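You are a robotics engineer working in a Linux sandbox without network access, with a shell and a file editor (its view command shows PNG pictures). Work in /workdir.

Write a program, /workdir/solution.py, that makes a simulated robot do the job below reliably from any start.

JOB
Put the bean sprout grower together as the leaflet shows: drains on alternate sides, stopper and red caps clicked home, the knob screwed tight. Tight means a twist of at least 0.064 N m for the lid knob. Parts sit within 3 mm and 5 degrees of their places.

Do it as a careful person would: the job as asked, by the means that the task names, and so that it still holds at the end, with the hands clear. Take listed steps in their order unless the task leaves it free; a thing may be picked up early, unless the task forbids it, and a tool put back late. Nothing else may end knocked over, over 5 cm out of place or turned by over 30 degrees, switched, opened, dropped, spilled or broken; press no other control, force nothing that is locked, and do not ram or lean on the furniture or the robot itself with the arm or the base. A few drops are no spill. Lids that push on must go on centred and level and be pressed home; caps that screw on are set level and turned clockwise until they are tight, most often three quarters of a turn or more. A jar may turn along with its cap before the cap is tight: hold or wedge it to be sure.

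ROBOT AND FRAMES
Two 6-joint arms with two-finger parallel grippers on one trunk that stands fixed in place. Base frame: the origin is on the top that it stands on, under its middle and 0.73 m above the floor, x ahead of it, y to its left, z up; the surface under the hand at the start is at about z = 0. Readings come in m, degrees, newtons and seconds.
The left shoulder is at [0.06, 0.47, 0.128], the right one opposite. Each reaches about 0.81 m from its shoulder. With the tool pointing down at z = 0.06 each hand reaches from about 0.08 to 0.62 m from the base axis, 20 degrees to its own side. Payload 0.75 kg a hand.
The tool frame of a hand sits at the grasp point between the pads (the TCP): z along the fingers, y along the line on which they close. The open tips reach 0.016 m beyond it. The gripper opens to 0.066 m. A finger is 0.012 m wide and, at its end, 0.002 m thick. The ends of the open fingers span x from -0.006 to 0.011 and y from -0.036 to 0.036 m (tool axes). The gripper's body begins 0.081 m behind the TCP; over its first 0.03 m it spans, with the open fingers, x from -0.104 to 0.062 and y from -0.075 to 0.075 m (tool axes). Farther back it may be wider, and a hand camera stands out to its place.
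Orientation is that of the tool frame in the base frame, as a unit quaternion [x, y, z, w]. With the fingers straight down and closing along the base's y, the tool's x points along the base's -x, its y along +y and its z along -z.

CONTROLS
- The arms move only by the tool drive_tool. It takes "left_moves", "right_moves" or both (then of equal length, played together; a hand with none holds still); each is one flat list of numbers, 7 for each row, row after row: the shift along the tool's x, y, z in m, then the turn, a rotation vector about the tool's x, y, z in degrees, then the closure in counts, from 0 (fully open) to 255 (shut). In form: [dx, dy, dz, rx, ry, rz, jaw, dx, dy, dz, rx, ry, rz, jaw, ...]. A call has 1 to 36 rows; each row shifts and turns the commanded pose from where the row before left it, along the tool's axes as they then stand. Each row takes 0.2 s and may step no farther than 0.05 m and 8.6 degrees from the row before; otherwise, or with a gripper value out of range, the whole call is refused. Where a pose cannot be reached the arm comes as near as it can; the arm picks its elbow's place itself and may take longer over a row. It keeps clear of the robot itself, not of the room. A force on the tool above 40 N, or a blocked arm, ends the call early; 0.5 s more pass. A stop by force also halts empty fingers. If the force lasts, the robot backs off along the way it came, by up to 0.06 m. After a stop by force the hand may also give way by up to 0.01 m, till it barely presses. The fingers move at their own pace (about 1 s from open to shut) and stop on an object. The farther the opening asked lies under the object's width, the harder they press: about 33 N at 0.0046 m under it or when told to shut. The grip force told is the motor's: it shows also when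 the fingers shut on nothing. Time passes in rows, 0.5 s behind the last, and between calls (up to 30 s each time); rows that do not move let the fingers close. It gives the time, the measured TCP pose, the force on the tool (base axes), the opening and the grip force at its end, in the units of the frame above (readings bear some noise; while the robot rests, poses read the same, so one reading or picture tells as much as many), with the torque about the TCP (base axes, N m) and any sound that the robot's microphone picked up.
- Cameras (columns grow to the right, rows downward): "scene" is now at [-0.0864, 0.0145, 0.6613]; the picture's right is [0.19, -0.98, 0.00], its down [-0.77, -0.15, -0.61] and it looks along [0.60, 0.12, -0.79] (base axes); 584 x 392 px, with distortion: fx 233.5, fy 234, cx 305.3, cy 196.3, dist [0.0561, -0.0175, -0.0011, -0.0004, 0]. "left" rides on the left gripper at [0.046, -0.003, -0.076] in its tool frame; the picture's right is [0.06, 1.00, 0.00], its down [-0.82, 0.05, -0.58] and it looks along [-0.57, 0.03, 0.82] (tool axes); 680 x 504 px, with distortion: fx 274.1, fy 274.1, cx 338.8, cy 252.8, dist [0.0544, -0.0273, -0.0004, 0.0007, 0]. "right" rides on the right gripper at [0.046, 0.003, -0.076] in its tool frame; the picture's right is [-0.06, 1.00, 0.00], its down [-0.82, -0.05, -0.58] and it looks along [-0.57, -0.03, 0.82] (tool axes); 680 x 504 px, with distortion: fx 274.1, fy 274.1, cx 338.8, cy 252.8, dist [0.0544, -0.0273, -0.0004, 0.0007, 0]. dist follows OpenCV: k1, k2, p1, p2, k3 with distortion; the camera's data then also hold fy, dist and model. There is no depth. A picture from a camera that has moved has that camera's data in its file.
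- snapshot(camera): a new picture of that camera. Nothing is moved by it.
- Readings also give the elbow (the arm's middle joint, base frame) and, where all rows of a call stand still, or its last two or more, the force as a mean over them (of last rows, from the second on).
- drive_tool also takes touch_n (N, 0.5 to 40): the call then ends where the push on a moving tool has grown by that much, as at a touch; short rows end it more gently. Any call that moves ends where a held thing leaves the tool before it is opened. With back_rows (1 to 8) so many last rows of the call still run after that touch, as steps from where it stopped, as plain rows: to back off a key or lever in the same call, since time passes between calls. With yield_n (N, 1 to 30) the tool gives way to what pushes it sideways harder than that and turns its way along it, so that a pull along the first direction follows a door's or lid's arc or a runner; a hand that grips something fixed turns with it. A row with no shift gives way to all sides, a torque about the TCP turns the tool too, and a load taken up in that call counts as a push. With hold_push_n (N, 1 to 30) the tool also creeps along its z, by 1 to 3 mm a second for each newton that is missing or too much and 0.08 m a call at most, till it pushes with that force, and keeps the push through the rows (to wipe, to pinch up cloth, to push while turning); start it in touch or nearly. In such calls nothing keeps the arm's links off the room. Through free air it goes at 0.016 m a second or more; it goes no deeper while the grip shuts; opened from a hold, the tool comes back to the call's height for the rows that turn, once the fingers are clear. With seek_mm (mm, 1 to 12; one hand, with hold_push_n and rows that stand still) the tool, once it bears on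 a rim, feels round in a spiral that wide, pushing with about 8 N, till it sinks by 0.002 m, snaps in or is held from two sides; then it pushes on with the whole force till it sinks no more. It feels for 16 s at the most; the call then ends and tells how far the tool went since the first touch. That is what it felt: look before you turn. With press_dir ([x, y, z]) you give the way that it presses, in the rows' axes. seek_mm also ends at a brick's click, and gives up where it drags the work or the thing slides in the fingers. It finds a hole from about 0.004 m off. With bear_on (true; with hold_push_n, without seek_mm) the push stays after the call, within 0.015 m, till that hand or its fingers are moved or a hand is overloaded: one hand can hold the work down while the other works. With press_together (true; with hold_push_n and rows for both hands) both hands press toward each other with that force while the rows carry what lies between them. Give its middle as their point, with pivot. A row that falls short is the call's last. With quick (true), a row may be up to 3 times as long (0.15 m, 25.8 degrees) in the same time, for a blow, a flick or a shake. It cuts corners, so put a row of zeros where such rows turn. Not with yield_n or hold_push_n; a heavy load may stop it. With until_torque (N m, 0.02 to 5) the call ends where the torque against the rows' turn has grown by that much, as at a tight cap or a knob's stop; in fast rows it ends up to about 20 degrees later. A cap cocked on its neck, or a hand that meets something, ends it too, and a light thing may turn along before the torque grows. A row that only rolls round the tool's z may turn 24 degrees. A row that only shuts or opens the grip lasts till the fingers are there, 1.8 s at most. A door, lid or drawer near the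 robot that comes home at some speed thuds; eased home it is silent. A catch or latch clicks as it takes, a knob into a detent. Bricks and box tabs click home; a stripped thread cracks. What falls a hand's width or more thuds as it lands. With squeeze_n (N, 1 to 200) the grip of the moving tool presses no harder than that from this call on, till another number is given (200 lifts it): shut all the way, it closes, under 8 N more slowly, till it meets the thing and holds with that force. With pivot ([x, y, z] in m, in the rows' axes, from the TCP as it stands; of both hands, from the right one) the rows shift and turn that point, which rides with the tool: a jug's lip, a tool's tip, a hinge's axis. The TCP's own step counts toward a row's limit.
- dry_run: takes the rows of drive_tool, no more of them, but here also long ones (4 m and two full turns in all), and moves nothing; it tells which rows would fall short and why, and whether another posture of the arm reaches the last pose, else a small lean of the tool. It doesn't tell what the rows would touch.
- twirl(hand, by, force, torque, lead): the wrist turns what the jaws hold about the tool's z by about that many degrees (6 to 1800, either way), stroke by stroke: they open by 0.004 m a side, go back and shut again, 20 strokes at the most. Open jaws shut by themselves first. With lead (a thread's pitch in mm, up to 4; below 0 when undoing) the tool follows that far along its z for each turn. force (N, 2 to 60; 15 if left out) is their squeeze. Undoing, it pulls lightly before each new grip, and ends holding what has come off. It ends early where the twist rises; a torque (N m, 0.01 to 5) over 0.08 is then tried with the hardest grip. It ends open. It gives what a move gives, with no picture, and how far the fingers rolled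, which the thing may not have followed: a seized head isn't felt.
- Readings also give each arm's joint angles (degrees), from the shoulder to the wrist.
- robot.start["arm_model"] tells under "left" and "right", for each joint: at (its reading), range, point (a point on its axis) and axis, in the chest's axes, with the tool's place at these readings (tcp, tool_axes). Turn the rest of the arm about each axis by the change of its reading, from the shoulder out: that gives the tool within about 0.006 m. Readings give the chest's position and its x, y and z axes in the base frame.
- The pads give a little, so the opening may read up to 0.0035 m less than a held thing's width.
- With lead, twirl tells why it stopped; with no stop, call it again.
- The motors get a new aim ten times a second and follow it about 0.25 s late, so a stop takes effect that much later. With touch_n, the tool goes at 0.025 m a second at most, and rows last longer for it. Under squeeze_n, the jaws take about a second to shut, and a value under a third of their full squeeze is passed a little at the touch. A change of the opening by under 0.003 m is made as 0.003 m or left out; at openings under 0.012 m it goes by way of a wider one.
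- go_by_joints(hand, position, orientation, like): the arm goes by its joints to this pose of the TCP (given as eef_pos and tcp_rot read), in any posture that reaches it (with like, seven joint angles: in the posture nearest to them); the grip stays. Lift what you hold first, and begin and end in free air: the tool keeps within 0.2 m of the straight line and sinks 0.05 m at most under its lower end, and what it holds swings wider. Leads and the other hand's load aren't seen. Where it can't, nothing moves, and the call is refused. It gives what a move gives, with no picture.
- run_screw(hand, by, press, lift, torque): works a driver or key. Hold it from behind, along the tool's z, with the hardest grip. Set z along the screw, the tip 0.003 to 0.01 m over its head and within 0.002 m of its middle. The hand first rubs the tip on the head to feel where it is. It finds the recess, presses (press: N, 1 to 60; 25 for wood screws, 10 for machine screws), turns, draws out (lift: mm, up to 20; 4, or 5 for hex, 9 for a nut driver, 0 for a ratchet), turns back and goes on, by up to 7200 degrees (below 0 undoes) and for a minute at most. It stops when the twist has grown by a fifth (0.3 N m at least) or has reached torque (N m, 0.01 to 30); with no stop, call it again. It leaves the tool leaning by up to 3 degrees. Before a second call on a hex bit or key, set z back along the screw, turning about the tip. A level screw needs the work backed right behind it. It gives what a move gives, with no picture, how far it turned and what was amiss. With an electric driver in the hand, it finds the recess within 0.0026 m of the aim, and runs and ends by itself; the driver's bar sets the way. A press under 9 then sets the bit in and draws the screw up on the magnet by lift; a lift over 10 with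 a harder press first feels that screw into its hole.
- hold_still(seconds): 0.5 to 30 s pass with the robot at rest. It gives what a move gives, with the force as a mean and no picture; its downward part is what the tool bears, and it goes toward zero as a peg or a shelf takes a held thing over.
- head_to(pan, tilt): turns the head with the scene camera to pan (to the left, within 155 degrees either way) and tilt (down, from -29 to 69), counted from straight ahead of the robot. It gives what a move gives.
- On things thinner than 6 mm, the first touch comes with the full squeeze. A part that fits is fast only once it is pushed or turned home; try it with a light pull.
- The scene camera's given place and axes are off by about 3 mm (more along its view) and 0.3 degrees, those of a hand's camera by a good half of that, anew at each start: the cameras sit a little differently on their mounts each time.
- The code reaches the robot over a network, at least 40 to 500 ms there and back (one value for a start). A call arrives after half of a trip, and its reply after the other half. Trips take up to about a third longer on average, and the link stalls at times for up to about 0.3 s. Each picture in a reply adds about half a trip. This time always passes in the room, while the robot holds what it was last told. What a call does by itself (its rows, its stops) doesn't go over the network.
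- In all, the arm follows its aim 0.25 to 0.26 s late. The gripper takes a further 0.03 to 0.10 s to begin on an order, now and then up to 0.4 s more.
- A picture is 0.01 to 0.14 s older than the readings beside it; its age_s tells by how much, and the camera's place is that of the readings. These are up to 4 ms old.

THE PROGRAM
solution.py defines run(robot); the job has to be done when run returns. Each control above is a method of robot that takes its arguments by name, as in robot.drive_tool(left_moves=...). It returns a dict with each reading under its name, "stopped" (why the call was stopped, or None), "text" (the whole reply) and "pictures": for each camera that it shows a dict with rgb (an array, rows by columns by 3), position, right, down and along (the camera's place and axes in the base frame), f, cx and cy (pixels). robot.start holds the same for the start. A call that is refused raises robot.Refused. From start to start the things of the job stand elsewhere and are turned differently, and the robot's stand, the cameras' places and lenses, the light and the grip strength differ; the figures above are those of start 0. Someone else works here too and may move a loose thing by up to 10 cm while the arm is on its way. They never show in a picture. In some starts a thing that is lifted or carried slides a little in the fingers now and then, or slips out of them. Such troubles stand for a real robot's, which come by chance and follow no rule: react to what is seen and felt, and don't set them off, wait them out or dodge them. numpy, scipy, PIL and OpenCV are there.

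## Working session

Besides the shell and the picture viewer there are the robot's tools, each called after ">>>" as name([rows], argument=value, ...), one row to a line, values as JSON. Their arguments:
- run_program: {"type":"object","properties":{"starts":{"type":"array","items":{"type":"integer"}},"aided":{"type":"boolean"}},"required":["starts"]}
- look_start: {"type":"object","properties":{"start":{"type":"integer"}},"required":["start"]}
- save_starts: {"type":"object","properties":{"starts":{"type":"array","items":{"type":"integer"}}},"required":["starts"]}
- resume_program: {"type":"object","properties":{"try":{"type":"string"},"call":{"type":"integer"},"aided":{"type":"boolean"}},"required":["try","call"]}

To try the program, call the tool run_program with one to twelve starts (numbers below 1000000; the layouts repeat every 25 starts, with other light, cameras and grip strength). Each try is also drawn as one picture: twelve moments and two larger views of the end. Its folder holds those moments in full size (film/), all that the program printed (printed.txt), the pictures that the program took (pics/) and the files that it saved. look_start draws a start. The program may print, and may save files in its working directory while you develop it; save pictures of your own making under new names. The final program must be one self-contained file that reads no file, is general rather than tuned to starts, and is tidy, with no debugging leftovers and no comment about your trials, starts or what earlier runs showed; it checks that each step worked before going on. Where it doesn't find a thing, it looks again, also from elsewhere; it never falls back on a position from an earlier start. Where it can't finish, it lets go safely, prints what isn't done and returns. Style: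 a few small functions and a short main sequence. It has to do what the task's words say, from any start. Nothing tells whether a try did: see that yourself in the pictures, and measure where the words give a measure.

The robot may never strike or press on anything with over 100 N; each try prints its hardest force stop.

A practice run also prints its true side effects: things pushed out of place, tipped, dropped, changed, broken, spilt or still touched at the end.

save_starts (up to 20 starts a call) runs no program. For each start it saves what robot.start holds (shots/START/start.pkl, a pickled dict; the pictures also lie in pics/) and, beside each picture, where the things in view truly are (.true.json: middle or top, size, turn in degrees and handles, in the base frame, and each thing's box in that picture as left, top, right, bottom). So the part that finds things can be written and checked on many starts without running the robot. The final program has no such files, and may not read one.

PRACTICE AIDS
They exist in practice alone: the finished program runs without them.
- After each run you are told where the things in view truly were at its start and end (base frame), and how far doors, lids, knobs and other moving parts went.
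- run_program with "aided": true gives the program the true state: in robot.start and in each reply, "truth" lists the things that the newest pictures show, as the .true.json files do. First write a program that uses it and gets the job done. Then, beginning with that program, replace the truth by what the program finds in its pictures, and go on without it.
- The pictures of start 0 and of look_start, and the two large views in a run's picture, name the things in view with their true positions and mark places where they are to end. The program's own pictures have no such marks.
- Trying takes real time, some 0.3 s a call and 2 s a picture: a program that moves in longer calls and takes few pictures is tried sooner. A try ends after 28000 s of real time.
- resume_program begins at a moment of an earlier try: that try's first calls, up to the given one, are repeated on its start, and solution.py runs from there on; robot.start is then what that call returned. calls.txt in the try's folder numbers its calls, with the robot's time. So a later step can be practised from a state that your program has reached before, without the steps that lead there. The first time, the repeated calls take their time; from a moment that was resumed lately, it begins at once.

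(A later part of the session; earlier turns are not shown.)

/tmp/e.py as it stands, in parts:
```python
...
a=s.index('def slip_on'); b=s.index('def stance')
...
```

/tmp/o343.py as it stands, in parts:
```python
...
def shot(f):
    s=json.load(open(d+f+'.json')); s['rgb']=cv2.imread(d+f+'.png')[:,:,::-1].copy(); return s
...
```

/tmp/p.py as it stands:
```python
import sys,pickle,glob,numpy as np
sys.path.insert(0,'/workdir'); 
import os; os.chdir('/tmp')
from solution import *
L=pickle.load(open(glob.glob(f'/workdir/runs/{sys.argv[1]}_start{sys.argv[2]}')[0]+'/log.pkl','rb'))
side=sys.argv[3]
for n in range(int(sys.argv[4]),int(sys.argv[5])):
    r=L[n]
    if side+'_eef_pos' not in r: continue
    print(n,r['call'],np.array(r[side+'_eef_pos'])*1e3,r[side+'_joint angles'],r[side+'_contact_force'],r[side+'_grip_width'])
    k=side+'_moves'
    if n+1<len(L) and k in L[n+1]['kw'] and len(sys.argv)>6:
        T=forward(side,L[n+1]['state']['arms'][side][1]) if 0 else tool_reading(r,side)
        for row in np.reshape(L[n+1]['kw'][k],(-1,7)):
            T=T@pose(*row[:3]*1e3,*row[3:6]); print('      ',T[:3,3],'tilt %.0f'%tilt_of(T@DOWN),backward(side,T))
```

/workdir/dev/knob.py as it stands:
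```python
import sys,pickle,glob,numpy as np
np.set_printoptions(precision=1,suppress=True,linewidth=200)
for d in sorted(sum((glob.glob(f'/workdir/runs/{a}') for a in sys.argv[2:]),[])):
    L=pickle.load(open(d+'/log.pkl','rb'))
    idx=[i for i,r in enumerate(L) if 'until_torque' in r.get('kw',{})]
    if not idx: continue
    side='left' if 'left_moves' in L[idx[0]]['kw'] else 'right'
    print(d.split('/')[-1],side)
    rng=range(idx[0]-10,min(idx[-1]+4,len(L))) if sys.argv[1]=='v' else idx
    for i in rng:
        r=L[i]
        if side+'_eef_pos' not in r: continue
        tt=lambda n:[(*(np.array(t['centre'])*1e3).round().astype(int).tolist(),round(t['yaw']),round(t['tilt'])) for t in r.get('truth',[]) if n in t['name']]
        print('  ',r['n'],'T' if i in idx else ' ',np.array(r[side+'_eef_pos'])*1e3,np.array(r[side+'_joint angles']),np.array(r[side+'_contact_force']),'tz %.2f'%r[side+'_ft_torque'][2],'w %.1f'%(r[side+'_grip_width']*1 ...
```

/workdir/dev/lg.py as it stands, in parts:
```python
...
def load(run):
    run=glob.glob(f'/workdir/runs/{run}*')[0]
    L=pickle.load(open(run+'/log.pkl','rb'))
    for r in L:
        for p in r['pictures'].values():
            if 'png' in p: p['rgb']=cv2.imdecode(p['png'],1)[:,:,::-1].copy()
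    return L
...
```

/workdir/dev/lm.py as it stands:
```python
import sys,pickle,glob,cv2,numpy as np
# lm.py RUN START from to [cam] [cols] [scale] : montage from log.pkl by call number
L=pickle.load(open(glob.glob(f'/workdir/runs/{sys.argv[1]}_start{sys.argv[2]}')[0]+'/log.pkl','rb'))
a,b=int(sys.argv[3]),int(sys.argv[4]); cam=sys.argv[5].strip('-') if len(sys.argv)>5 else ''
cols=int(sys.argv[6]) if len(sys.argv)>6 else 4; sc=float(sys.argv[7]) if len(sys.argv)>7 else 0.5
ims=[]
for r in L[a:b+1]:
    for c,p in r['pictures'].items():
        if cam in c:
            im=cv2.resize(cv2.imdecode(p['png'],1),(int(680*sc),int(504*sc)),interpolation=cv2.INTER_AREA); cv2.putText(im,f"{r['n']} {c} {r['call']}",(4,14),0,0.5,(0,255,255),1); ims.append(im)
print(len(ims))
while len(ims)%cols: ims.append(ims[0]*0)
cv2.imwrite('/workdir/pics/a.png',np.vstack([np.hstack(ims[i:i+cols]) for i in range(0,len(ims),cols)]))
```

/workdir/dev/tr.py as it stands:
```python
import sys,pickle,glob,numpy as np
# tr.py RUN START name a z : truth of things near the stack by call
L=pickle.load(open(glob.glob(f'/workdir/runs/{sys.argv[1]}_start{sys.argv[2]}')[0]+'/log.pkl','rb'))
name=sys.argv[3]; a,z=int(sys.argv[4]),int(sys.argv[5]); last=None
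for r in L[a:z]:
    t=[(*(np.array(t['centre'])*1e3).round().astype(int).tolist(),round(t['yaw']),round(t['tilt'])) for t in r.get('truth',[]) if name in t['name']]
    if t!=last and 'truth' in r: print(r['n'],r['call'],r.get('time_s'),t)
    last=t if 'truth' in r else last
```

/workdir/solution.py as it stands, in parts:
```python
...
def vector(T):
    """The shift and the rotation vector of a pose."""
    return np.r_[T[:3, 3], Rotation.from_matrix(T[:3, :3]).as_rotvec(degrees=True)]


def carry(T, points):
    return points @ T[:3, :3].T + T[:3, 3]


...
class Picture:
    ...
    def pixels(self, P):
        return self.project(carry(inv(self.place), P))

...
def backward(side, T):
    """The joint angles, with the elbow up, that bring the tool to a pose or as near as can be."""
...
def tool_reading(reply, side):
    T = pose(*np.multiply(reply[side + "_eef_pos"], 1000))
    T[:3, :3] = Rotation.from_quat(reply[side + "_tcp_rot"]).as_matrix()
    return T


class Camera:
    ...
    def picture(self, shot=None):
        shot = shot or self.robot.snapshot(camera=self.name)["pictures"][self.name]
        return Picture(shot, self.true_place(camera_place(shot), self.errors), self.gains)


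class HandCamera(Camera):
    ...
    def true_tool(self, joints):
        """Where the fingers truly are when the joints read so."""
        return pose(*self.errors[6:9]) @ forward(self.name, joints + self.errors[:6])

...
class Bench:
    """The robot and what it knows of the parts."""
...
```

View /workdir/pics/a.png

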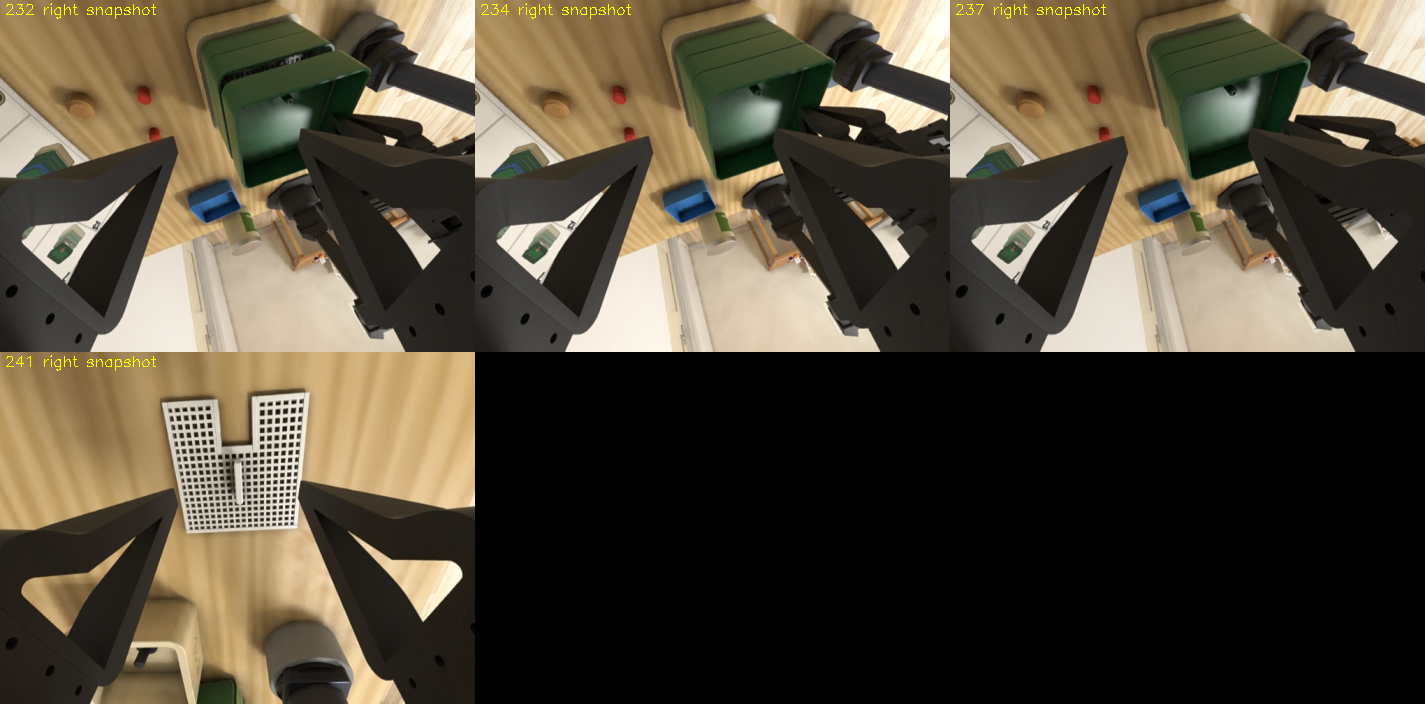

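```bash
cd /workdir/dev; cat > /tmp/q.py <<'E'
import sys,pickle,glob,numpy as np,os
sys.path.insert(0,'/workdir'); os.chdir('/tmp')
from solution import *
L=pickle.load(open('/workdir/runs/039_start353/log.pkl','rb'))
class R: pass
r=R(); r.start=L[0]
def dec(e):
    for p in e['pictures'].values(): p['rgb']=cv2.imdecode(p['png'],1)[:,:,::-1].copy()
    return e
dec(L[0]); b=Bench(r)
st=L[237]['state']
for c in (b.head,b.left.camera,b.right.camera): c.errors=st['errors'][c.name]
ims=[]
for n,m in ((234,233),(237,236)):
    pic=b.right.camera.picture(dec(L[n])['pictures']['right'])
    j=backward('left',tool_reading(L[m],'left')); T=b.left.camera.true_tool(j); w=L[m]['left_grip_width']*1e3
    tips=carry(T,np.array([[2,w/2,16],[2,-w/2,16]])); print(n,T[:3,3],tips, 'cmd',st['arms']['left'][1],'band',st['arms']['left'][2])
    im=cv2.resize(pic.shot['rgb'][:,:,::-1],None,fx=4,fy=4,interpolation=cv2.INTER_CUBIC); im=cv2.convertScaleAbs(im,alpha=1.8)
    for u in pic.pixels(tips): cv2.circle(im,tuple(np.int32(u*4+1.5)),4,(0,0,255),-1)
    ims.append(im[400:1100,1600:2400])
cv2.imwrite('/workdir/pics/a.png',np.hstack(ims))
print([ (n,vector(T)[:3]) for n,T in L[239]['state']['parts'] if 'green' in n])
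print(L[239]['state']['arms']['left'], L[238]['state']['arms']['left'])
print(np.reshape(L[239]['kw']['left_moves'],(-1,7))*[1e3,1e3,1e3,1,1,1,1])
E
python3 /tmp/q.py; ls ../runs/039_start353 ../runs/039_start353/film
```

```text
234 [146.63 -24.59 160.86] [[147.77 -22.25 144.92]
 [145.67 -22.19 144.91]] cmd [-79.44  34.58  46.4   -2.38 101.01   6.75] band [[-0.26 -1.08 -0.38 -0.28 -1.69 -0.74]
 [ 0.13  1.43  0.2   0.09 -0.63 -0.13]]
237 [146.74 -26.5  186.2 ] [[153.74 -23.66 170.32]
 [139.75 -23.29 170.39]] cmd [-79.44  34.58  46.4   -2.38 101.01   6.75] band [[-0.26 -1.08 -0.38 -0.28 -1.69 -0.74]
 [ 0.13  1.43  0.2   0.09 -0.63 -0.13]]
[('green tray', array([206.74, -27.98,  86.91])), ('green tray', array([206.74, -27.89,  49.23])), ('green tray', array([206.82, -27.94, 124.91]))]
(array([-79.79,  33.95,  47.47,  -2.12, 101.02,   6.85]), array([-29.11, -22.85, 100.42,  -2.85,  99.69,  10.66]), array([[-0.26, -1.08, -0.38, -0.28, -1.69, -0.74],
       [ 0.13,  1.43,  0.2 ,  0.09, -0.63, -0.13]]), 14.0) (array([-79.79,  33.95,  47.47,  -2.12, 101.02,   6.85]), array([-79.44,  34.58,  46.4 ,  -2.38, 101.01,   6.75]), array([[-0.26, -1.08, -0.38, -0.28, -1.69, -0.74],
       [ 0.13,  1.43,  0.2 ,  0.09, -0.63, -0.13]]), 14.0)
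[[ 25.31  26.33 -21.57  -0.25  -2.51  -3.21 200.52]
 [ 23.41  29.66 -14.07   0.01  -0.44  -3.33 200.52]
 [ 25.1   30.51 -14.33   0.07   0.6   -3.3  200.52]
 [ 19.68  32.17 -14.21  -0.08  -0.46  -3.27 200.52]
 [ 17.62  33.26 -14.42  -0.13  -0.46  -3.24 200.52]
 [ 14.2   34.55 -17.57  -0.33  -1.02  -3.19 200.52]
 [ 13.96  36.79 -14.76  -0.7   -0.3   -3.3  200.52]
 [  0.     0.     0.    -0.    -0.    -0.   200.52]
 [ 37.     3.58   0.19   0.2   -1.    -5.32 200.52]
 [ 38.87   7.86  -3.49  -0.12  -0.47  -4.71 200.52]
 [ 37.92  11.14  -3.82  -0.19  -0.49  -4.66 200.52]
 [ 40.26  13.44  -4.15  -0.06   0.51  -4.62 200.52]
 [ 35.17  17.07  -3.84  -0.28  -0.58  -3.98 200.52]
 [ -0.    -0.     0.     0.    -0.    -0.   200.52]]
../runs/039_start353:
calls.txt
film
film.png
log.pkl
notes.txt
pics
printed.txt
solution.py

../runs/039_start353/film:
00_0s.png
01_35s.png
02_77s.png
03_112s.png
04_140s.png
05_196s.png
06_247s.png
07_341s.png
08_422s.png
09_598s.png
10_705s.png
11_810s.png
```

View /workdir/pics/a.png

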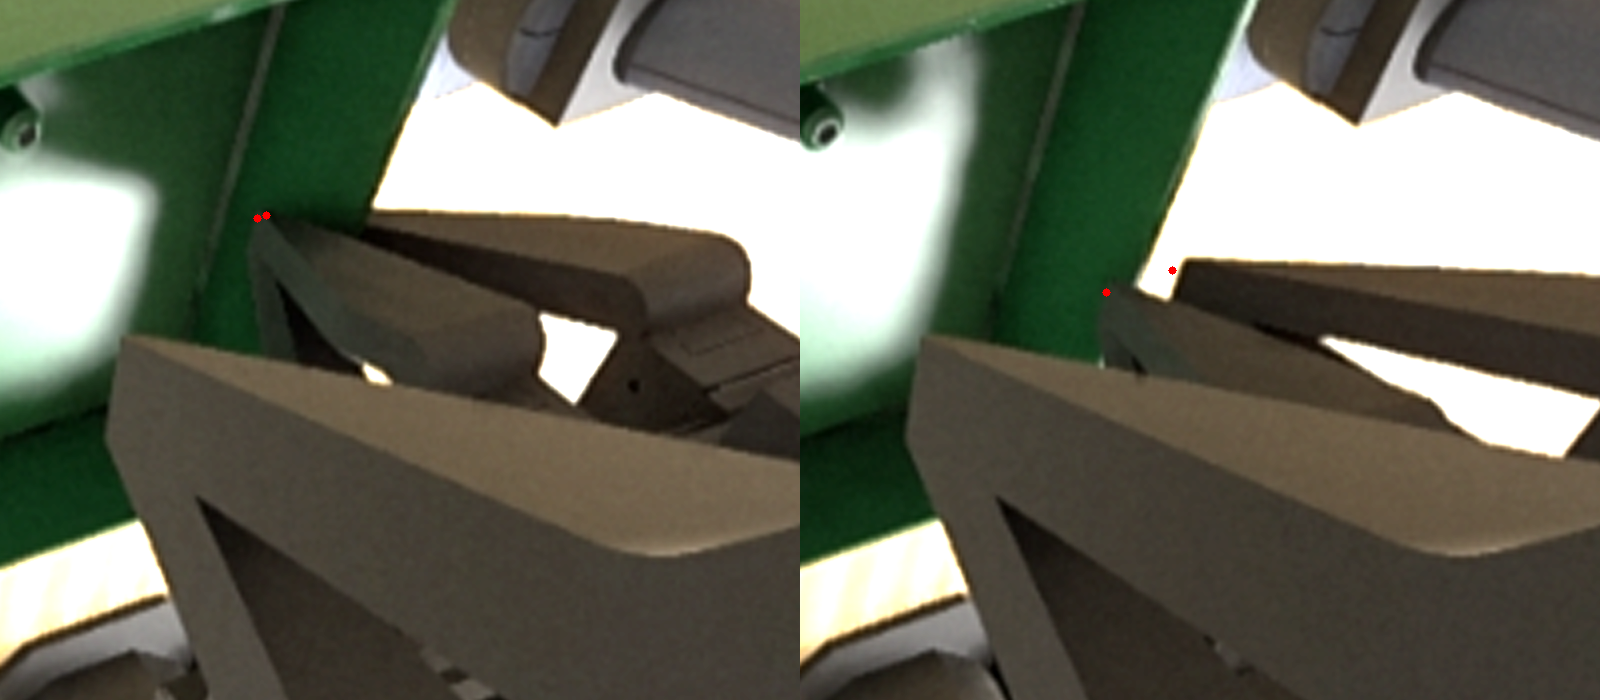

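```bash
cd /workdir/dev; cat > lifts.py <<'E'
import sys,pickle,glob,numpy as np
np.set_printoptions(precision=2,suppress=True,linewidth=200)
for d in sorted(glob.glob(f'/workdir/runs/{sys.argv[1]}')):
    L=pickle.load(open(d+'/log.pkl','rb')); out=[]; bands={'left':[],'right':[]}
    for i in range(2,len(L)-1):
        if 'state' not in L[i] or 'state' not in L[i+1] or 'state' not in L[i-1]: continue
        for s in('left','right'):
            bands[s].append(L[i]['state']['arms'][s][2][:,1])
            a,b=L[i-1]['state']['hands'][s],L[i]['state']['hands'][s]
            if a[1] and not b[1] and s+'_eef_pos' in L[i]:
                z=[r[s+'_eef_pos'][2]*1e3 for r in L[i-4:i+1] if s+'_eef_pos' in r]
                out.append('%s %+.0f/%.0f'%(a[1][0][:2],z[-2]-z[-3],z[-1]-z[-3]))
    print(d[-3:],' '.join(out),'| band',*[np.r_[np.min(v,0),np.max(v,0)][[0,2,1,3]] for v in bands.values()])
E
python3 lifts.py '039_*'; python3 knob.py v 039_start355 | cut -c1-210
```

```text
344 ba -0/50 st -0/50 gr -5/43 me -1/45 ca +0/50 gr -1/47 me -3/46 ca +0/50 gr -11/31 me -3/45 ca +0/50 bl -7/41 ca +0/51 li -1/48 kn -1/-1 | band [-1.57 -0.76 -0.09  1.37] [-1.81 -0.6  -0.17  0.77]
345 ba +0/50 st -0/48 gr -3/43 me -0/44 ca -1/49 gr -5/44 me -2/44 ca +0/48 gr -0/46 me -1/43 ca +0/51 bl +0/47 ca +0/51 li -3/48 kn -1/-1 | band [-1.45 -0.9  -0.03  1.16] [-1.92 -0.85 -0.03  1.06]
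346 ba +0/49 st +0/51 gr -2/42 me -1/45 ca +0/50 gr -4/44 me -1/46 ca +0/50 gr -1/49 me -1/43 ca -1/50 bl +0/48 ca +0/49 li -0/48 kn +2/1 | band [-2.44 -1.02 -0.59  0.58] [-2.23 -0.96 -0.65  1.11]
347 ba -0/46 st -0/52 gr +0/50 gr -5/44 me +0/45 ca -1/50 gr -2/46 me -2/44 ca +0/54 gr -5/44 me +0/39 ca +0/53 bl -1/50 ca +0/51 li +0/47 kn -0/-0 | band [-1.51 -0.46 -0.12  0.76] [-2.75 -0.71 -0.47  1.48]
348 ba -3/40 st +0/49 gr -1/48 me -2/41 ca +0/48 gr -5/43 me -3/42 ca -0/48 gr -3/46 me -4/40 ca +1/52 bl -1/49 ca +0/50 li -1/48 kn -1/-1 | band [-1.48 -0.96 -0.14  0.46] [-1.87 -0.53 -0.07  1.01]
349 me -3/52 ba -1/47 st +0/47 gr +0/46 me -2/44 ca +0/50 gr +0/48 me -4/42 ca +0/48 gr +0/48 me -2/43 ca +0/49 bl -0/47 ca +0/50 li -2/47 kn -1/-1 | band [-1.77 -0.98 -0.44  0.54] [-1.78 -0.46 -0.22  1.44]
350 ba -1/41 st +0/48 gr -0/45 me -1/44 ca +0/49 gr -5/44 me -1/46 ca +0/49 gr -2/46 me -2/40 ca +0/50 bl -5/45 ca +0/51 li -1/42 kn -0/-1 | band [-2.03 -0.85 -0.47  0.65] [-3.   -0.88 -0.78  0.96]
351 ba -8/41 st +0/48 gr -7/43 me -3/41 ca +0/51 gr -8/41 me -2/46 ca +0/51 gr -2/45 me -1/48 ca +0/53 bl -8/39 ca +0/50 li -0/49 kn -1/-1 | band [-1.9  -0.92 -0.43  1.28] [-2.87 -0.94 -0.64  0.98]
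352 ba -0/43 st +0/52 gr -1/45 me -1/47 ca -0/51 gr -0/51 gr -1/47 me -0/48 ca +0/50 gr -2/48 me -0/44 ca +0/46 bl -4/45 ca +0/51 li -0/40 kn -0/-0 | band [-1.86 -0.37 -0.14  1.08] [-2.46 -0.64 -0.03  1.04]
353 ba +0/48 st +0/48 gr -0/49 me -0/45 ca +0/49 gr -4/44 me -0/45 ca +0/51 gr -12/25 me -1/51 me -0/50 me -0/50 me -1/50 me -1/50 me -0/51 | band [-1.23 -0.45 -0.01  1.79] [-1.76 -0.57 -0.31  0.67]
354 ba +0/50 st +0/50 gr -6/41 me -2/42 ca +0/46 gr -2/46 me -3/42 ca +0/51 gr -4/42 me -2/44 ca +0/53 bl -4/45 ca +0/51 li -0/49 kn -0/-0 | band [-1.72 -1.07 -0.46  0.69] [-1.7  -0.68  0.07  0.98]
355 ba +0/50 st +0/51 gr +0/46 me -2/42 ca +0/48 gr +0/49 me -2/43 ca +0/47 gr +0/48 me -3/34 ca +0/51 bl -0/48 ca +0/50 li -1/42 kn -0/-0 | band [-1.44 -0.87 -0.23  0.91] [-2.4  -0.6   0.07  1.83]
039_start355 right
   390   [191.4  -0.9 251.7] [ 72.1  18.    0.   62.3   5.5  87.6 -18. ] [-1.8 -5.5  7.6] tz 0.02 w 28.6 lid (190, 4, 219, -93, 0) knob (190, 4, 242, -57, 0) 
   391   [191.3  -1.1 251.6] [ 72.   15.8   0.   65.9   5.8  83.6 -18.5] [3.4 9.2 5.1] tz 0.00 w 28.6 lid (190, 4, 219, -93, 0) knob (190, 4, 242, -57, 0) 
   392   [191.2  -1.1 251.6] [ 72.   15.7   0.   66.1   5.8  83.4 -18.5] [-3.  -6.8 -0.7] tz 0.01 w 28.6 lid (190, 4, 219, -93, 0) knob (190, 4, 242, -57, 0) 
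   393   [191.7  -0.1 249.5] [ 72.   15.9   0.   66.1   5.7  83.2 -18.5] [-1.2 -6.5 -2.7] tz 0.05 w 38.7 lid (190, 1, 219, -93, 0) knob (190, 1, 241, -57, 0) 
   394   [188.8   6.9 251.3] [  74.3   33.8    0.    35.3    1.5  111.6 -144.8] [ -5.4 -14.6  -5.4] tz -0.03 w 38.7 lid (216, 11, 229, -92, 9) knob (219, 12, 251, -55, 9) 
   395   [188.9   5.7 254. ] [  74.3   33.2    0.    35.9    1.4  111.2 -144.9] [ 3.8 15.9  7.8] tz -0.05 w 38.7 lid (215, 9, 232, -92, 11) knob (219, 11, 254, -55, 11) 
   396   [189.8   5.8 255.9] [  74.2   32.9    0.    36.     1.4  111.  -145.1] [ 2.8 17.1  7.9] tz 0.00 w 38.7 lid (215, 9, 234, -92, 13) knob (220, 11, 256, -55, 13) 
   397   [192.4   4.7 257.4] [  73.9   32.4    0.    36.6    1.4  110.5 -145.2] [ 1.6 12.   5.5] tz -0.03 w 38.7 lid (217, 8, 236, -91, 15) knob (222, 10, 257, -55, 15) 
   398   [193.4   4.3 257.8] [  73.7   32.4    0.    36.6    1.5  110.5 -145.3] [0.1 3.1 0.7] tz -0.07 w 0.0 lid (210, 21, 235, -92, 13) knob (214, 25, 257, -55, 13) 
   399   [192.    7.7 247.9] [  73.9   33.5    0.    36.6    1.7  110.4 -145.3] [-4.4 -6.8  3.4] tz -0.04 w 0.0 lid (211, 24, 230, -92, 10) knob (214, 27, 252, -57, 10) 
   400 T [204.5   7.7 239.3] [ 72.7  35.    0.   35.7   1.3 110.6 141.9] [5.2 8.8 8. ] tz 0.03 w 0.0 lid (178, -1, 222, -92, 3) knob (177, -1, 244, -91, 3) 
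   401   [212.4   7.6 238.2] [ 71.9  35.9   0.   34.3   1.2 111.2 141.5] [-0.9 -8.5 -3.7] tz 0.05 w 0.0 lid (185, -1, 221, -92, 2) knob (185, -1, 243, -90, 2) 
   402   [219.8   7.9 238.2] [ 71.1  35.8   0.   34.3   1.2 110.5 141.1] [6.7 8.8 9.4] tz 0.03 w 38.1 lid (174, 0, 223, -92, 4) knob (173, 0, 245, -112, 4) 
   403   [186.6   6.2 256.2] [  74.5   32.7    0.    36.3    1.6  110.8 -144.8] [ 3.5 13.1  7.6] tz -0.06 w 39.0 lid (210, 12, 228, -92, 7) knob (212, 13, 249, -154, 7) 
   404   [186.5   6.2 256.3] [  74.5   32.7    0.    36.3    1.7  110.8 -145. ] [ 2.3 10.   4.5] tz -0.11 w 39.0 lid (210, 12, 228, -92, 7) knob (212, 13, 250, -154, 7) 
   405   [192.3   3.8 256.2] [  73.9   32.3    0.    37.1    1.5  110.4 -145.2] [ 3.5 15.5  8.1] tz 0.01 w 39.0 lid (215, 10, 228, -92, 8) knob (218, 11, 250, -154, 8) 
   406   [187.8   0.5 256.2] [  74.3   32.2    0.    37.1    1.4  111.6 -145. ] [-0.7  0.  -0.9] tz -0.01 w 39.0 lid (210, 7, 228, -92, 8) knob (213, 7, 250, -154, 8) 
   407   [190.4   1.7 255.8] [  74.1   32.2    0.    37.2    1.2  111.  -144.8] [0.2 7.3 4.4] tz -0.06 w 39.0 lid (213, 8, 228, -92, 8) knob (216, 9, 250, -154, 8) 
   408   [191.7   1.6 256. ] [  73.9   32.2    0.    37.2    1.3  111.  -144.8] [-0.7 -1.2 -0.3] tz -0.03 w 0.0 lid (209, 19, 229, -92, 8) knob (211, 21, 251, -155, 8) 
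   409   [189.6   5.3 245.7] [  74.3   33.7    0.    36.7    1.3  111.3 -144.8] [ -5.2 -13.    2.2] tz -0.06 w 0.0 lid (210, 22, 230, -93, 9) knob (212, 24, 251, -154, 9) 
   410 T [182.7  11.3 241.2] [ 75.   34.2   0.   36.8   1.8 110.4  63.3] [2.1 9.9 6.5] tz -0.02 w 0.0 lid (198, -10, 226, -102, 6) knob (199, -12, 248, -114, 6) stopped in r
   411   [182.6  14.7 240.6] [ 75.   34.    0.   37.2   2.3 109.1  62.9] [ 1.8 12.  14.1] tz 0.06 w 0.0 lid (198, -7, 226, -102, 5) knob (198, -9, 248, -114, 5) 
   412   [178.9  16.  248.4] [ 75.4  32.9   0.   37.6   2.3 108.2  62.3] [-0.8  8.9 14.2] tz 0.15 w 35.7 lid (196, -20, 228, -104, 9) knob (197, -24, 250, -117, 9) 
   413   [178.9  16.  248.4] [ 75.4  32.9   0.   37.6   2.3 108.1  62.3] [-0.3  7.3 14.6] tz 0.15 w 35.7 lid (196, -20, 228, -104, 9) knob (197, -24, 250, -117, 9) 
   414   [178.9  16.  248.4] [ 75.4  32.9   0.   37.7   2.3 108.1  62.3] [-0.8  8.9 14.2] tz 0.14 w 35.7 lid (196, -20, 228, -104, 9) knob (197, -24, 250, -117, 9) 
   415   [198.3  -4.  250.7] [  73.    30.9    0.    40.6    1.3  109.5 -145.4] [-1.1 -4.6 -5.3] tz -0.01 w 39.0 lid (189, 1, 220, -93, 1) knob (189, 1, 241, 129, 1) 
   416   [196.6   3.8 250. ] [  73.4   31.9    0.    38.9    1.4  109.  -145.4] [ -4.7 -12.9  -6.4] tz -0.03 w 39.0 lid (189, 4, 222, -94, 3) knob (189, 3, 244, 129, 3) 
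   417   [194.4   6.  250.1] [  73.7   32.5    0.    37.9    1.5  109.4 -145.1] [ -4.3 -14.2  -6.5] tz 0.02 w 39.0 lid (189, 4, 222, -94, 3) knob (189, 3, 244, 129, 3) 
   418   [191.8  -2.5 249. ] [  73.7   31.1    0.    40.5    1.5  109.8 -145.1] [ 5.1 15.4  6.2] tz -0.07 w 39.0 lid (189, 4, 222, -94, 3) knob (189, 3, 244, 129, 3) 
   419   [190.8  -3.  249.4] [  73.8   31.1    0.    40.6    1.5  110.  -145. ] [ 4. 12.  3.] tz 0.02 w 28.8 lid (189, 0, 219, -93, 0) knob (189, 0, 241, 129, 0) 
   420   [190.7  -3.3 248.7] [  73.7   30.7    0.    41.4    1.6  109.3 -145.2] [ 0.2  2.7 20.2] tz -0.05 w 28.8 lid (189, 0, 219, -93, 0) knob (189, 0, 241, 130, 0) 
   421 T [189.5   0.5 241.9] [ 73.9  31.3   0.   41.7   1.8 108.6 142.5] [ 1.6  8.8 16.8] tz 0.05 w 26.7 lid (189, 2, 219, -93, 0) knob (189, 2, 240, -140, 0) 
   422   [189.4   0.4 241.9] [ 73.8  30.6   0.   42.8   2.  107.6 142.4] [0.7 1.6 9.3] tz -0.02 w 26.7 lid (189, 2, 219, -93, 0) knob (189, 2, 240, -140, 0) 
   423   [191.    0.5 239.7] [ 73.7  30.9   0.   42.8   2.  107.6 142.3] [-2.2 -5.1 -1.1] tz -0.06 w 38.7 lid (189, 2, 219, -93, 0) knob (189, 2, 240, -140, 0) 
   424   [191.3   3.4 249.1] [  74.    32.1    0.    38.8    1.2  109.7 -145.3] [ -3.9 -12.2  -8.2] tz -0.04 w 38.7 lid (189, 3, 219, -93, 0) knob (189, 3, 240, -134, 0) 
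   425   [191.5   2.9 250.2] [  74.    32.1    0.    38.5    1.2  110.  -145.5] [ -4.1 -13.   -7.2] tz -0.02 w 38.7 lid (189, 3, 219, -93, 0) knob (189, 3, 240, -134, 0) 
   426   [193.    2.6 251.4] [  73.8   32.4    0.    37.7    1.2  110.6 -145.7] [ -2.3 -11.2   0.6] tz -0.07 w 28.5 lid (188, 4, 220, -93, 1) knob (188, 4, 240, -133, 1) 
   427   [192.9   1.3 250.6] [  73.8   31.8    0.    39.     1.3  109.8 -145.9] [-1.5 -2.4 18.6] tz -0.10 w 28.5 lid (188, 3, 219, -93, 0) knob (188, 3, 240, -133, 0) 
   428 T [190.2   2.4 244.1] [ 74.   32.3   0.   39.6   1.5 109.8 141.7] [ -5.3 -13.6   6.3] tz -0.03 w 26.9 lid (189, 5, 219, -93, 0) knob (189, 5, 239, -49, 1) 
   429   [190.1   1.6 243.8] [ 74.   31.7   0.   40.6   1.6 109.1 141.6] [ 0.4  5.2 10. ] tz -0.11 w 26.9 lid (189, 4, 219, -93, 0) knob (189, 4, 239, -49, 0) 
   430   [191.4   2.9 239.8] [ 73.9  31.7   0.   41.4   1.5 108.2 141.4] [1.2 5.2 4.3] tz 0.02 w 38.7 lid (189, 3, 219, -93, 0) knob (189, 3, 239, -49, 0) 
   431   [193.5   3.  250.9] [  73.7   32.6    0.    37.5    1.5  110.6 -145.4] [ -3.1 -13.3  -7.3] tz -0.01 w 38.7 lid (190, 2, 219, -92, 0) knob (190, 2, 239, -39, 0) 
   432   [193.5   2.9 251. ] [  73.7   32.7    0.    37.4    1.5  110.6 -145.4] [ -3.9 -13.1  -6.2] tz -0.06 w 38.7 lid (190, 2, 219, -92, 0) knob (190, 2, 239, -39, 0) 
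   433   [191.6   3.6 247.2] [  74.    31.4    0.    40.3    1.3  108.5 -145.3] [ 4.5 17.1  6.9] tz 0.06 w 38.7 lid (190, 2, 219, -92, 0) knob (190, 2, 239, -39, 0) 
   434   [199.6   0.7 250.2] [  72.9   31.8    0.    39.1    1.5  109.5 -145.3] [ -4.8 -13.5  -7.9] tz -0.03 w 38.7 lid (190, 2, 219, -92, 0) knob (190, 2, 239, -39, 0) 
   435   [192.7   3.7 250.2] [  73.8   32.8    0.    37.4    1.5  110.6 -144.9] [1.4 5.4 4.4] tz 0.04 w 38.7 lid (190, 2, 219, -92, 0) knob (190, 2, 239, -39, 0) 
   436   [194.2   3.5 250.1] [  73.7   32.8    0.    37.4    1.2  110.5 -144.9] [1.6 2.1 3.2] tz 0.03 w 27.8 lid (188, 4, 219, -93, 0) knob (188, 4, 239, -38, 1) 
   437   [195.4   3.  246.6] [  73.6   32.4    0.    38.8    1.2  109.7 -145.1] [ 0.4  2.  19.2] tz -0.03 w 27.2 lid (188, 3, 219, -93, 0) knob (188, 3, 239, -34, 0) 
   438 T [196.9   1.3 244.8] [  73.3   32.5    0.    39.1    1.2  109.9 -109.8] [ 0.9 -0.2 19.2] tz 0.12 w 26.9 lid (189, 5, 220, -93, 1) knob (189, 5, 239, -68, 1) 
   439 T [188.3   5.4 241.3] [ 74.3  32.9   0.   38.9   1.5 109.8 138.5] [-1.4  0.9 10.8] tz 0.03 w 26.7 lid (189, 3, 219, -93, 0) knob (189, 3, 238, 45, 0) 
   440   [188.3   5.4 241.3] [ 74.3  32.9   0.   38.9   1.6 109.8 138.6] [-1.5  1.   8.2] tz -0.05 w 26.7 lid (189, 3, 219, -93, 0) knob (189, 3, 238, 44, 0) 
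   441   [189.1   5.5 240.2] [ 74.2  33.    0.   39.    1.6 109.7 138.6] [0.5 1.8 3.4] tz -0.04 w 38.7 lid (189, 3, 219, -93, 0) knob (189, 3, 238, 44, 0) 
   442   [195.7  -0.2 257.5] [  73.3   31.7    0.    37.7    1.5  110.6 -145.4] [2.1 6.2 0.2] tz 0.00 w 38.7 lid (190, 3, 219, -93, 0) knob (190, 3, 238, 59, 0) 
   443   [195.6  -0.5 257.8] [  73.3   31.7    0.    37.7    1.5  110.7 -145.5] [ 0.4  2.7 -2.1] tz -0.02 w 38.7 lid (190, 3, 219, -93, 0) knob (190, 3, 238, 59, 0) 
   444   [192.5   4.8 243.4] [  73.8   32.9    0.    38.5    1.4  109.8 -145. ] [ 0.2 -1.   2.3] tz 0.04 w 38.7 lid (190, 3, 219, -93, 0) knob (190, 3, 238, 59, 0) 
   445   [192.4   2.1 257.5] [  73.8   32.8    0.    35.8    1.4  111.9 -145.7] [ 0.5  1.1 -4. ] tz -0.03 w 38.7 lid (190, 3, 219, -93, 0) knob (190, 3, 238, 59, 0) 
   446   [192.5   3.2 251.5] [  73.8   32.4    0.    37.7    1.4  110.4 -145.3] [ 5.6 16.9  7.7] tz 0.00 w 38.7 lid (190, 3, 219, -93, 0) knob (190, 3, 238, 59, 0) 
   447   [193.7   2.9 252.2] [  73.7   32.4    0.    37.8    1.3  110.4 -145.2] [ 4.9 13.8  6.3] tz 0.01 w 28.2 lid (189, 4, 220, -93, 1) knob (188, 4, 239, 60, 1) 
   448   [193.8   1.9 251.1] [  73.7   32.1    0.    38.4    1.3  110.1 -145.3] [-1.4 -2.  15.9] tz -0.06 w 28.2 lid (188, 3, 219, -93, 0) knob (189, 3, 238, 60, 0) 
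   449 T [194.9  -0.5 250.4] [  73.5   31.9    0.    38.9    1.2  110.4 -109.4] [ -3.7 -12.2   9.4] tz 0.04 w 28.0 lid (189, 3, 219, -93, 0) knob (189, 3, 238, 25, 0) 
   450 T [191.3   0.1 250.3] [ 73.8  31.9   0.   38.8   1.6 110.5 -24.2] [2.5 6.9 5.7] tz -0.09 w 28.2 lid (189, 9, 221, -93, 2) knob (189, 10, 240, -54, 2) stopped in r
   451   [191.2  -0.4 250.1] [ 73.8  31.2   0.   40.1   1.5 109.6 -24.3] [2.  7.  9.5] tz -0.09 w 28.0 lid (189, 9, 221, -93, 2) knob (189, 9, 239, -54, 2) 
   452   [191.1  -0.1 248.5] [ 73.8  31.2   0.   40.4   1.6 109.3 -24.6] [1.6 6.  5.6] tz -0.04 w 39.0 lid (189, -1, 219, -93, 0) knob (189, -1, 238, -54, 0) 
   453   [189.8   3.5 251.6] [  74.1   31.8    0.    38.8    1.4  109.6 -145.7] [1.8 4.6 4.1] tz 0.03 w 39.2 lid (190, 3, 219, -93, 0) knob (190, 3, 238, -54, 0) 
   454   [195.    2.2 250.8] [  73.6   31.8    0.    38.9    1.3  109.5 -145.7] [-1.3 -4.9 -2.6] tz 0.02 w 39.0 lid (190, 3, 219, -93, 0) knob (190, 3, 238, -54, 0) 
   455   [189.    2.7 250.5] [  74.1   32.2    0.    38.3    1.7  110.3 -145.2] [ -4.2 -13.2  -7.4] tz -0.04 w 39.0 lid (190, 3, 219, -93, 0) knob (190, 3, 238, -54, 0) 
   456   [192.5   2.  250.7] [  73.7   32.3    0.    38.2    1.5  110.4 -145.2] [-2.  -5.1 -0.9] tz 0.03 w 39.0 lid (190, 3, 219, -93, 0) knob (190, 3, 238, -54, 0) 
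   457   [194.2   1.4 250.3] [  73.6   32.3    0.    38.2    1.3  110.4 -145. ] [-0.3 -5.2  0.7] tz 0.07 w 28.0 lid (189, 3, 219, -93, 0) knob (189, 3, 238, -54, 0) 
   458   [194.8   1.9 248.7] [  73.5   31.5    0.    39.9    1.3  108.8 -145.4] [ 3.  11.3 20.6] tz -0.05 w 27.5 lid (189, 3, 219, -93, 0) knob (189, 3, 238, -54, 0) 
   459 T [195.5   0.9 248.6] [  73.5   31.7    0.    39.6    1.2  109.4 -142.1] [ -3.8 -12.5  -1.3] tz 0.03 w 27.4 lid (189, 2, 219, -93, 0) knob (189, 2, 238, -56, 0) stopped in r
   460   [195.7   2.1 248.4] [  73.5   31.1    0.    40.6    1.2  108.2 -142.3] [2.4 7.  9.8] tz 0.07 w 27.4 lid (189, 3, 219, -93, 0) knob (189, 3, 238, -56, 0) 
   461   [195.5   1.3 246. ] [  73.5   31.1    0.    41.1    1.2  108.2 -141.9] [1.3 5.2 4.9] tz -0.07 w 39.4 lid (189, 3, 219, -93, 0) knob (189, 3, 238, -56, 0) 
   462   [196.1   1.8 295.2] [  73.5   32.6    0.    28.4    1.2  114.1 -141.8] [ -3.6 -13.9  -8.2] tz -0.02 w 39.4 lid (189, 3, 219, -93, 0) knob (189, 3, 238, -56, 0) 
```

```bash
cd /workdir/dev; sed -n 14,45p ../runs/039_start344/notes.txt | cut -c1-250; python3 /tmp/p.py 039 344 right 24 30 1; python3 lm.py 039 344 24 34 - 2 0.8
```

```text
  travel right 10 cost 0.0 0.0
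  look right 1.4
  travel right 16 cost 0.2 0.2
  look right 1.6
  travel right 6 cost 0.0 0.0
  look right 0.8
  travel right 13 cost 0.0 0.0
  travel right 17 cost 0.0 0.0
spot [200. -30.   0.   0.   0. -90.]
plan 7.918833266554853 right [275.87 -52.68   0.    -0.    -0.   -97.69] grip 90.0 0.0 place 0.0
  travel right 12 cost 0.0 0.0
  find basin [ 0.6  -0.12  0.29  0.   -0.29 -0.3 ] share 0.94 count 148 score 0.69
   # 28 drive_tool stopped in row 6 (right hand): the force on the tool passed its limit at 40 N (the readings are from after the stop); the commanded pose is now the measured one ['stopped in row 6 (right hand): the force on the tool passed its limi
  TROUBLE the right arm has not got there 28
  travel right 12 cost 0.0 0.0
spot [200. -30.   0.   0.   0. -90.]
plan 7.916836682882048 right [275.67 -53.26   0.29  -0.24  -0.22 -97.98] grip 180.0 0.0 place 0.0
  travel right 9 cost 0.0 0.0
  find basin [ 3.15  1.36 -0.   -0.   -0.05  0.12] share 0.12 count 16 score 0.00
  look right 0.4
  travel right 4 cost 0.0 0.0
  hunted basin [219.19 -28.73   0.04  -0.07  -0.27  -4.9 ] score 0.29
plan 1.9228484083597095 right [219.19 -28.73   0.    -0.    -0.   -94.9 ] grip 90.0 0.0 place 0.0
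  travel right 14 cost 0.0 0.0
  find basin [-0.5  -0.73  0.59 -0.2  -0.13 -0.27] share 0.92 count 148 score 0.68
  over grip -0.1924002071548614
  at grip [-0.25  0.45  0.19 -0.35 -0.25  0.15]
  closed 8.8
  drawn [204.35 -33.72   2.84  -0.77  -0.68 -91.5 ] [4.6, 10.2, -8.6] <205 -35 29 yaw -92 tilt 1>
  find basin [ 0.88 -0.07  2.02 -0.35 -1.32 -0.19] share 0.90 count 124 score 0.66
===== stopper 44
plan 21.00531261730482 left [492.4   28.54   0.     0.     0.   -90.  ] grip -105.0 29.999999999999964 place 45.0
24 drive_tool [ 267.7 -115.9  114.3] [60.5, 13.1, 0.0, 94.9, -1.9, 72.3, 63.5] [-4.4, -7.0, 0.5] 0.066
26 drive_tool [ 266.2 -116.4   71.4] [60.6, 15.7, 0.0, 99.9, -1.9, 64.2, 63.8] [0.7, 2.0, 3.3] 0.0269
       [ 265.73 -117.19   66.18] tilt 2 [ 60.65  15.79 100.8   -2.04  63.21  63.94]
       [ 266.05 -116.57   60.73] tilt 2 [ 60.64  16.37 101.08  -2.05  62.36  63.95]
       [ 266.36 -115.96   55.28] tilt 2 [ 60.64  16.96 101.34  -2.05  61.51  63.95]
       [ 266.36 -115.96   55.28] tilt 2 [ 60.64  16.96 101.34  -2.05  61.51  63.95]
27 drive_tool [ 266.4 -114.6   70.7] [60.6, 15.5, 0.0, 100.3, -1.8, 63.1, 63.1] [-5.4, -9.9, 32.2] 0.0245
       [ 265.91 -115.57   78.16] tilt 2 [ 60.58  14.28 100.54  -1.68  63.64  62.51]
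       [ 265.79 -115.44   74.7 ] tilt 2 [ 60.58  14.64 100.73  -1.63  63.22  62.62]
       [ 265.79 -115.39   71.25] tilt 2 [ 60.58  15.   100.91  -1.63  62.8   62.73]
       [ 266.03 -115.45   67.81] tilt 2 [ 60.58  15.37 101.09  -1.72  62.38  62.83]
       [ 266.03 -115.4    64.35] tilt 2 [ 60.58  15.74 101.26  -1.72  61.96  62.94]
       [ 266.27 -115.46   60.91] tilt 2 [ 60.59  16.12 101.43  -1.81  61.55  63.04]
       [ 266.27 -115.4    57.45] tilt 2 [ 60.59  16.5  101.58  -1.81  61.13  63.15]
       [ 266.27 -115.4    57.45] tilt 2 [ 60.59  16.5  101.58  -1.81  61.13  63.15]
28 drive_tool [ 267.5 -113.9   70.5] [60.5, 15.2, 0.0, 100.9, -1.6, 62.1, 62.7] [-0.4, 0.4, 1.8] 0.0267
       [ 268.46 -136.66   94.04] tilt 3 [ 58.75   9.47 104.17  -1.7   63.58  56.48]
       [ 268.78 -158.3   113.66] tilt 3 [ 57.01   5.03 106.11  -1.7   66.22  50.02]
       [ 269.36 -180.13  133.28] tilt 3 [ 55.1    0.76 107.53  -1.79  69.22  43.37]
       [ 269.68 -201.82  152.91] tilt 3 [ 52.98  -3.31 108.44  -1.79  72.54  36.53]
       [ 270.13 -223.65  172.55] tilt 3 [ 50.65  -7.12 108.82  -1.85  76.12  29.46]
       [ 272.78 -242.7   196.78] tilt 3 [ 48.06 -10.64 107.82  -1.85  79.93  22.14]
       [ 272.89 -264.74  216.45] tilt 3 [ 45.2  -13.82 107.16  -1.85  83.92  14.55]
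       [ 272.91 -286.78  236.12] tilt 3 [ 42.03 -16.59 105.99  -1.85  88.03   6.65]
       [ 272.99 -308.98  255.79] tilt 3 [ 38.53 -18.93 104.29  -1.93  92.21  -1.58]
       [ 272.79 -330.92  275.44] tilt 3 [ 34.67 -20.78 102.07  -1.93  96.43 -10.17]
       [ 272.48 -352.77  295.1 ] tilt 3 [ 30.45 -22.12  99.34  -1.93 100.66 -19.12]
       [ 272.48 -352.77  295.1 ] tilt 3 [ 30.45 -22.12  99.34  -1.93 100.66 -19.12]
29 drive_tool [ 273.2 -353.5  291.6] [29.9, -21.7, 0.0, 99.7, -1.5, 100.6, -20.0] [0.7, 0.2, -3.7] 0.0267
       [ 279.57 -334.13  274.97] tilt 2 [ 32.86 -19.25 100.84  -1.45  97.37 -19.15]
       [ 285.94 -314.76  258.35] tilt 1 [ 35.47 -16.37 101.49  -1.34  94.26 -18.83]
       [ 295.68 -275.88  240.94] tilt 2 [ 40.38 -11.23  99.92  -1.37  89.89 -18.57]
       [ 302.99 -238.85  218.42] tilt 2 [ 44.4   -5.44  98.12  -1.4   86.07 -19.37]
       [ 310.1  -201.89  195.86] tilt 2 [ 47.73   0.85  95.13  -1.37  82.93 -20.68]
       [ 317.45 -165.36  173.29] tilt 2 [ 50.52   7.56  90.93  -1.45  80.6  -22.52]
       [ 324.49 -128.76  150.69] tilt 2 [ 52.87  14.62  85.46  -1.43  79.19 -24.79]
       [331.83 -92.54 128.11] tilt 2 [ 54.89  22.08  78.57  -1.54  78.8  -27.4 ]
       [337.41 -58.86 105.54] tilt 2 [ 56.63  30.05  69.97  -1.61  80.46 -30.26]
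       [337.41 -58.86 105.54] tilt 2 [ 56.63  30.05  69.97  -1.61  80.46 -30.26]
3
```

View /workdir/pics/a.png

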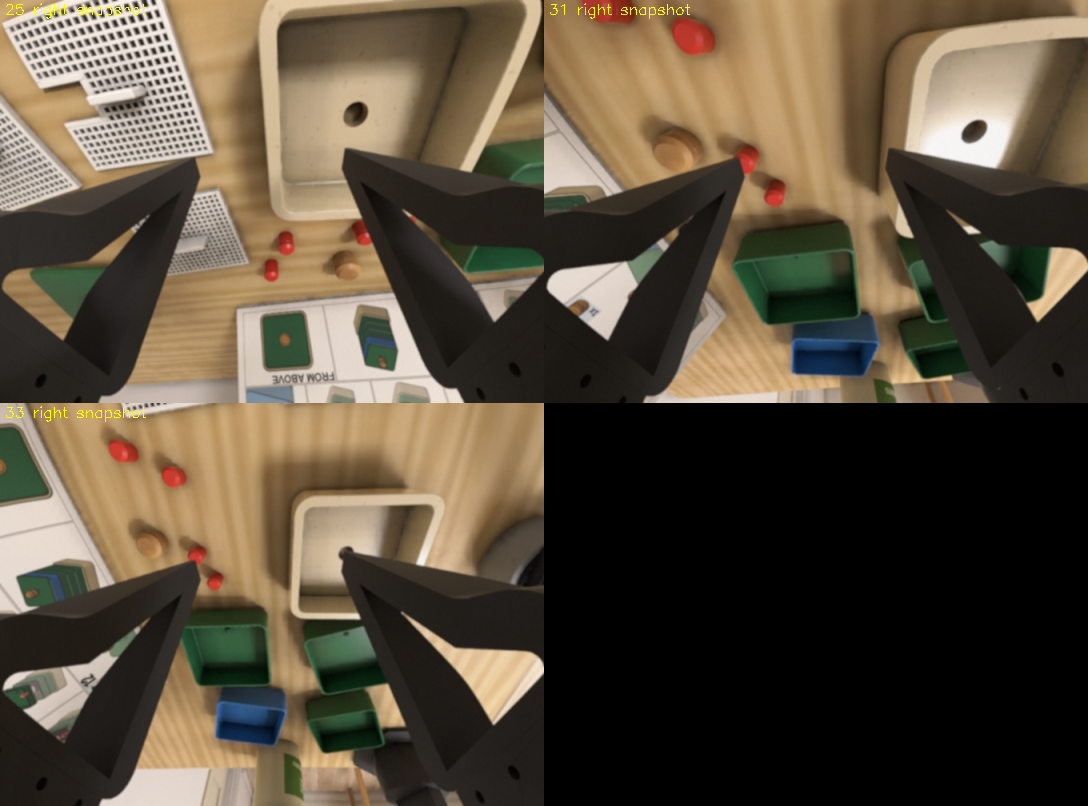

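```bash
cd /workdir/dev; python3 tr.py 039 344 "drip basin" 0 44; python3 - <<'E'
import pickle,numpy as np
np.set_printoptions(precision=2,suppress=True,linewidth=200)
L=pickle.load(open('/workdir/runs/039_start344/log.pkl','rb'))
print(L[26]['state']['errors'])
E
```

```text
0 start 0.0 [(275, -55, 28, -98, 0)]
26 drive_tool 80.0 [(218, -31, 28, -96, 0)]
28 drive_tool 83.3 [(219, -30, 28, -95, 0)]
40 drive_tool 105.6 [(205, -35, 29, -92, 1)]
41 drive_tool 106.7 [(205, -35, 28, -92, 0)]
{'scene': array([ 0.02, -1.78, -0.6 ,  0.25,  0.1 ,  0.19]), 'left': array([-0.18,  0.45, -0.01,  1.7 , -0.78,  1.87, -4.66, -0.39,  3.09,  0.2 , -0.52, -0.67, -0.05, -0.08,  0.01]), 'right': array([-0.75, -0.38,  0.6 ,  1.99, -0.05,  3.92,  1.58,  0.43,  1.45,  0.34,  0.99, -0.78, -0.1 , -0.08,  0.02])}
```

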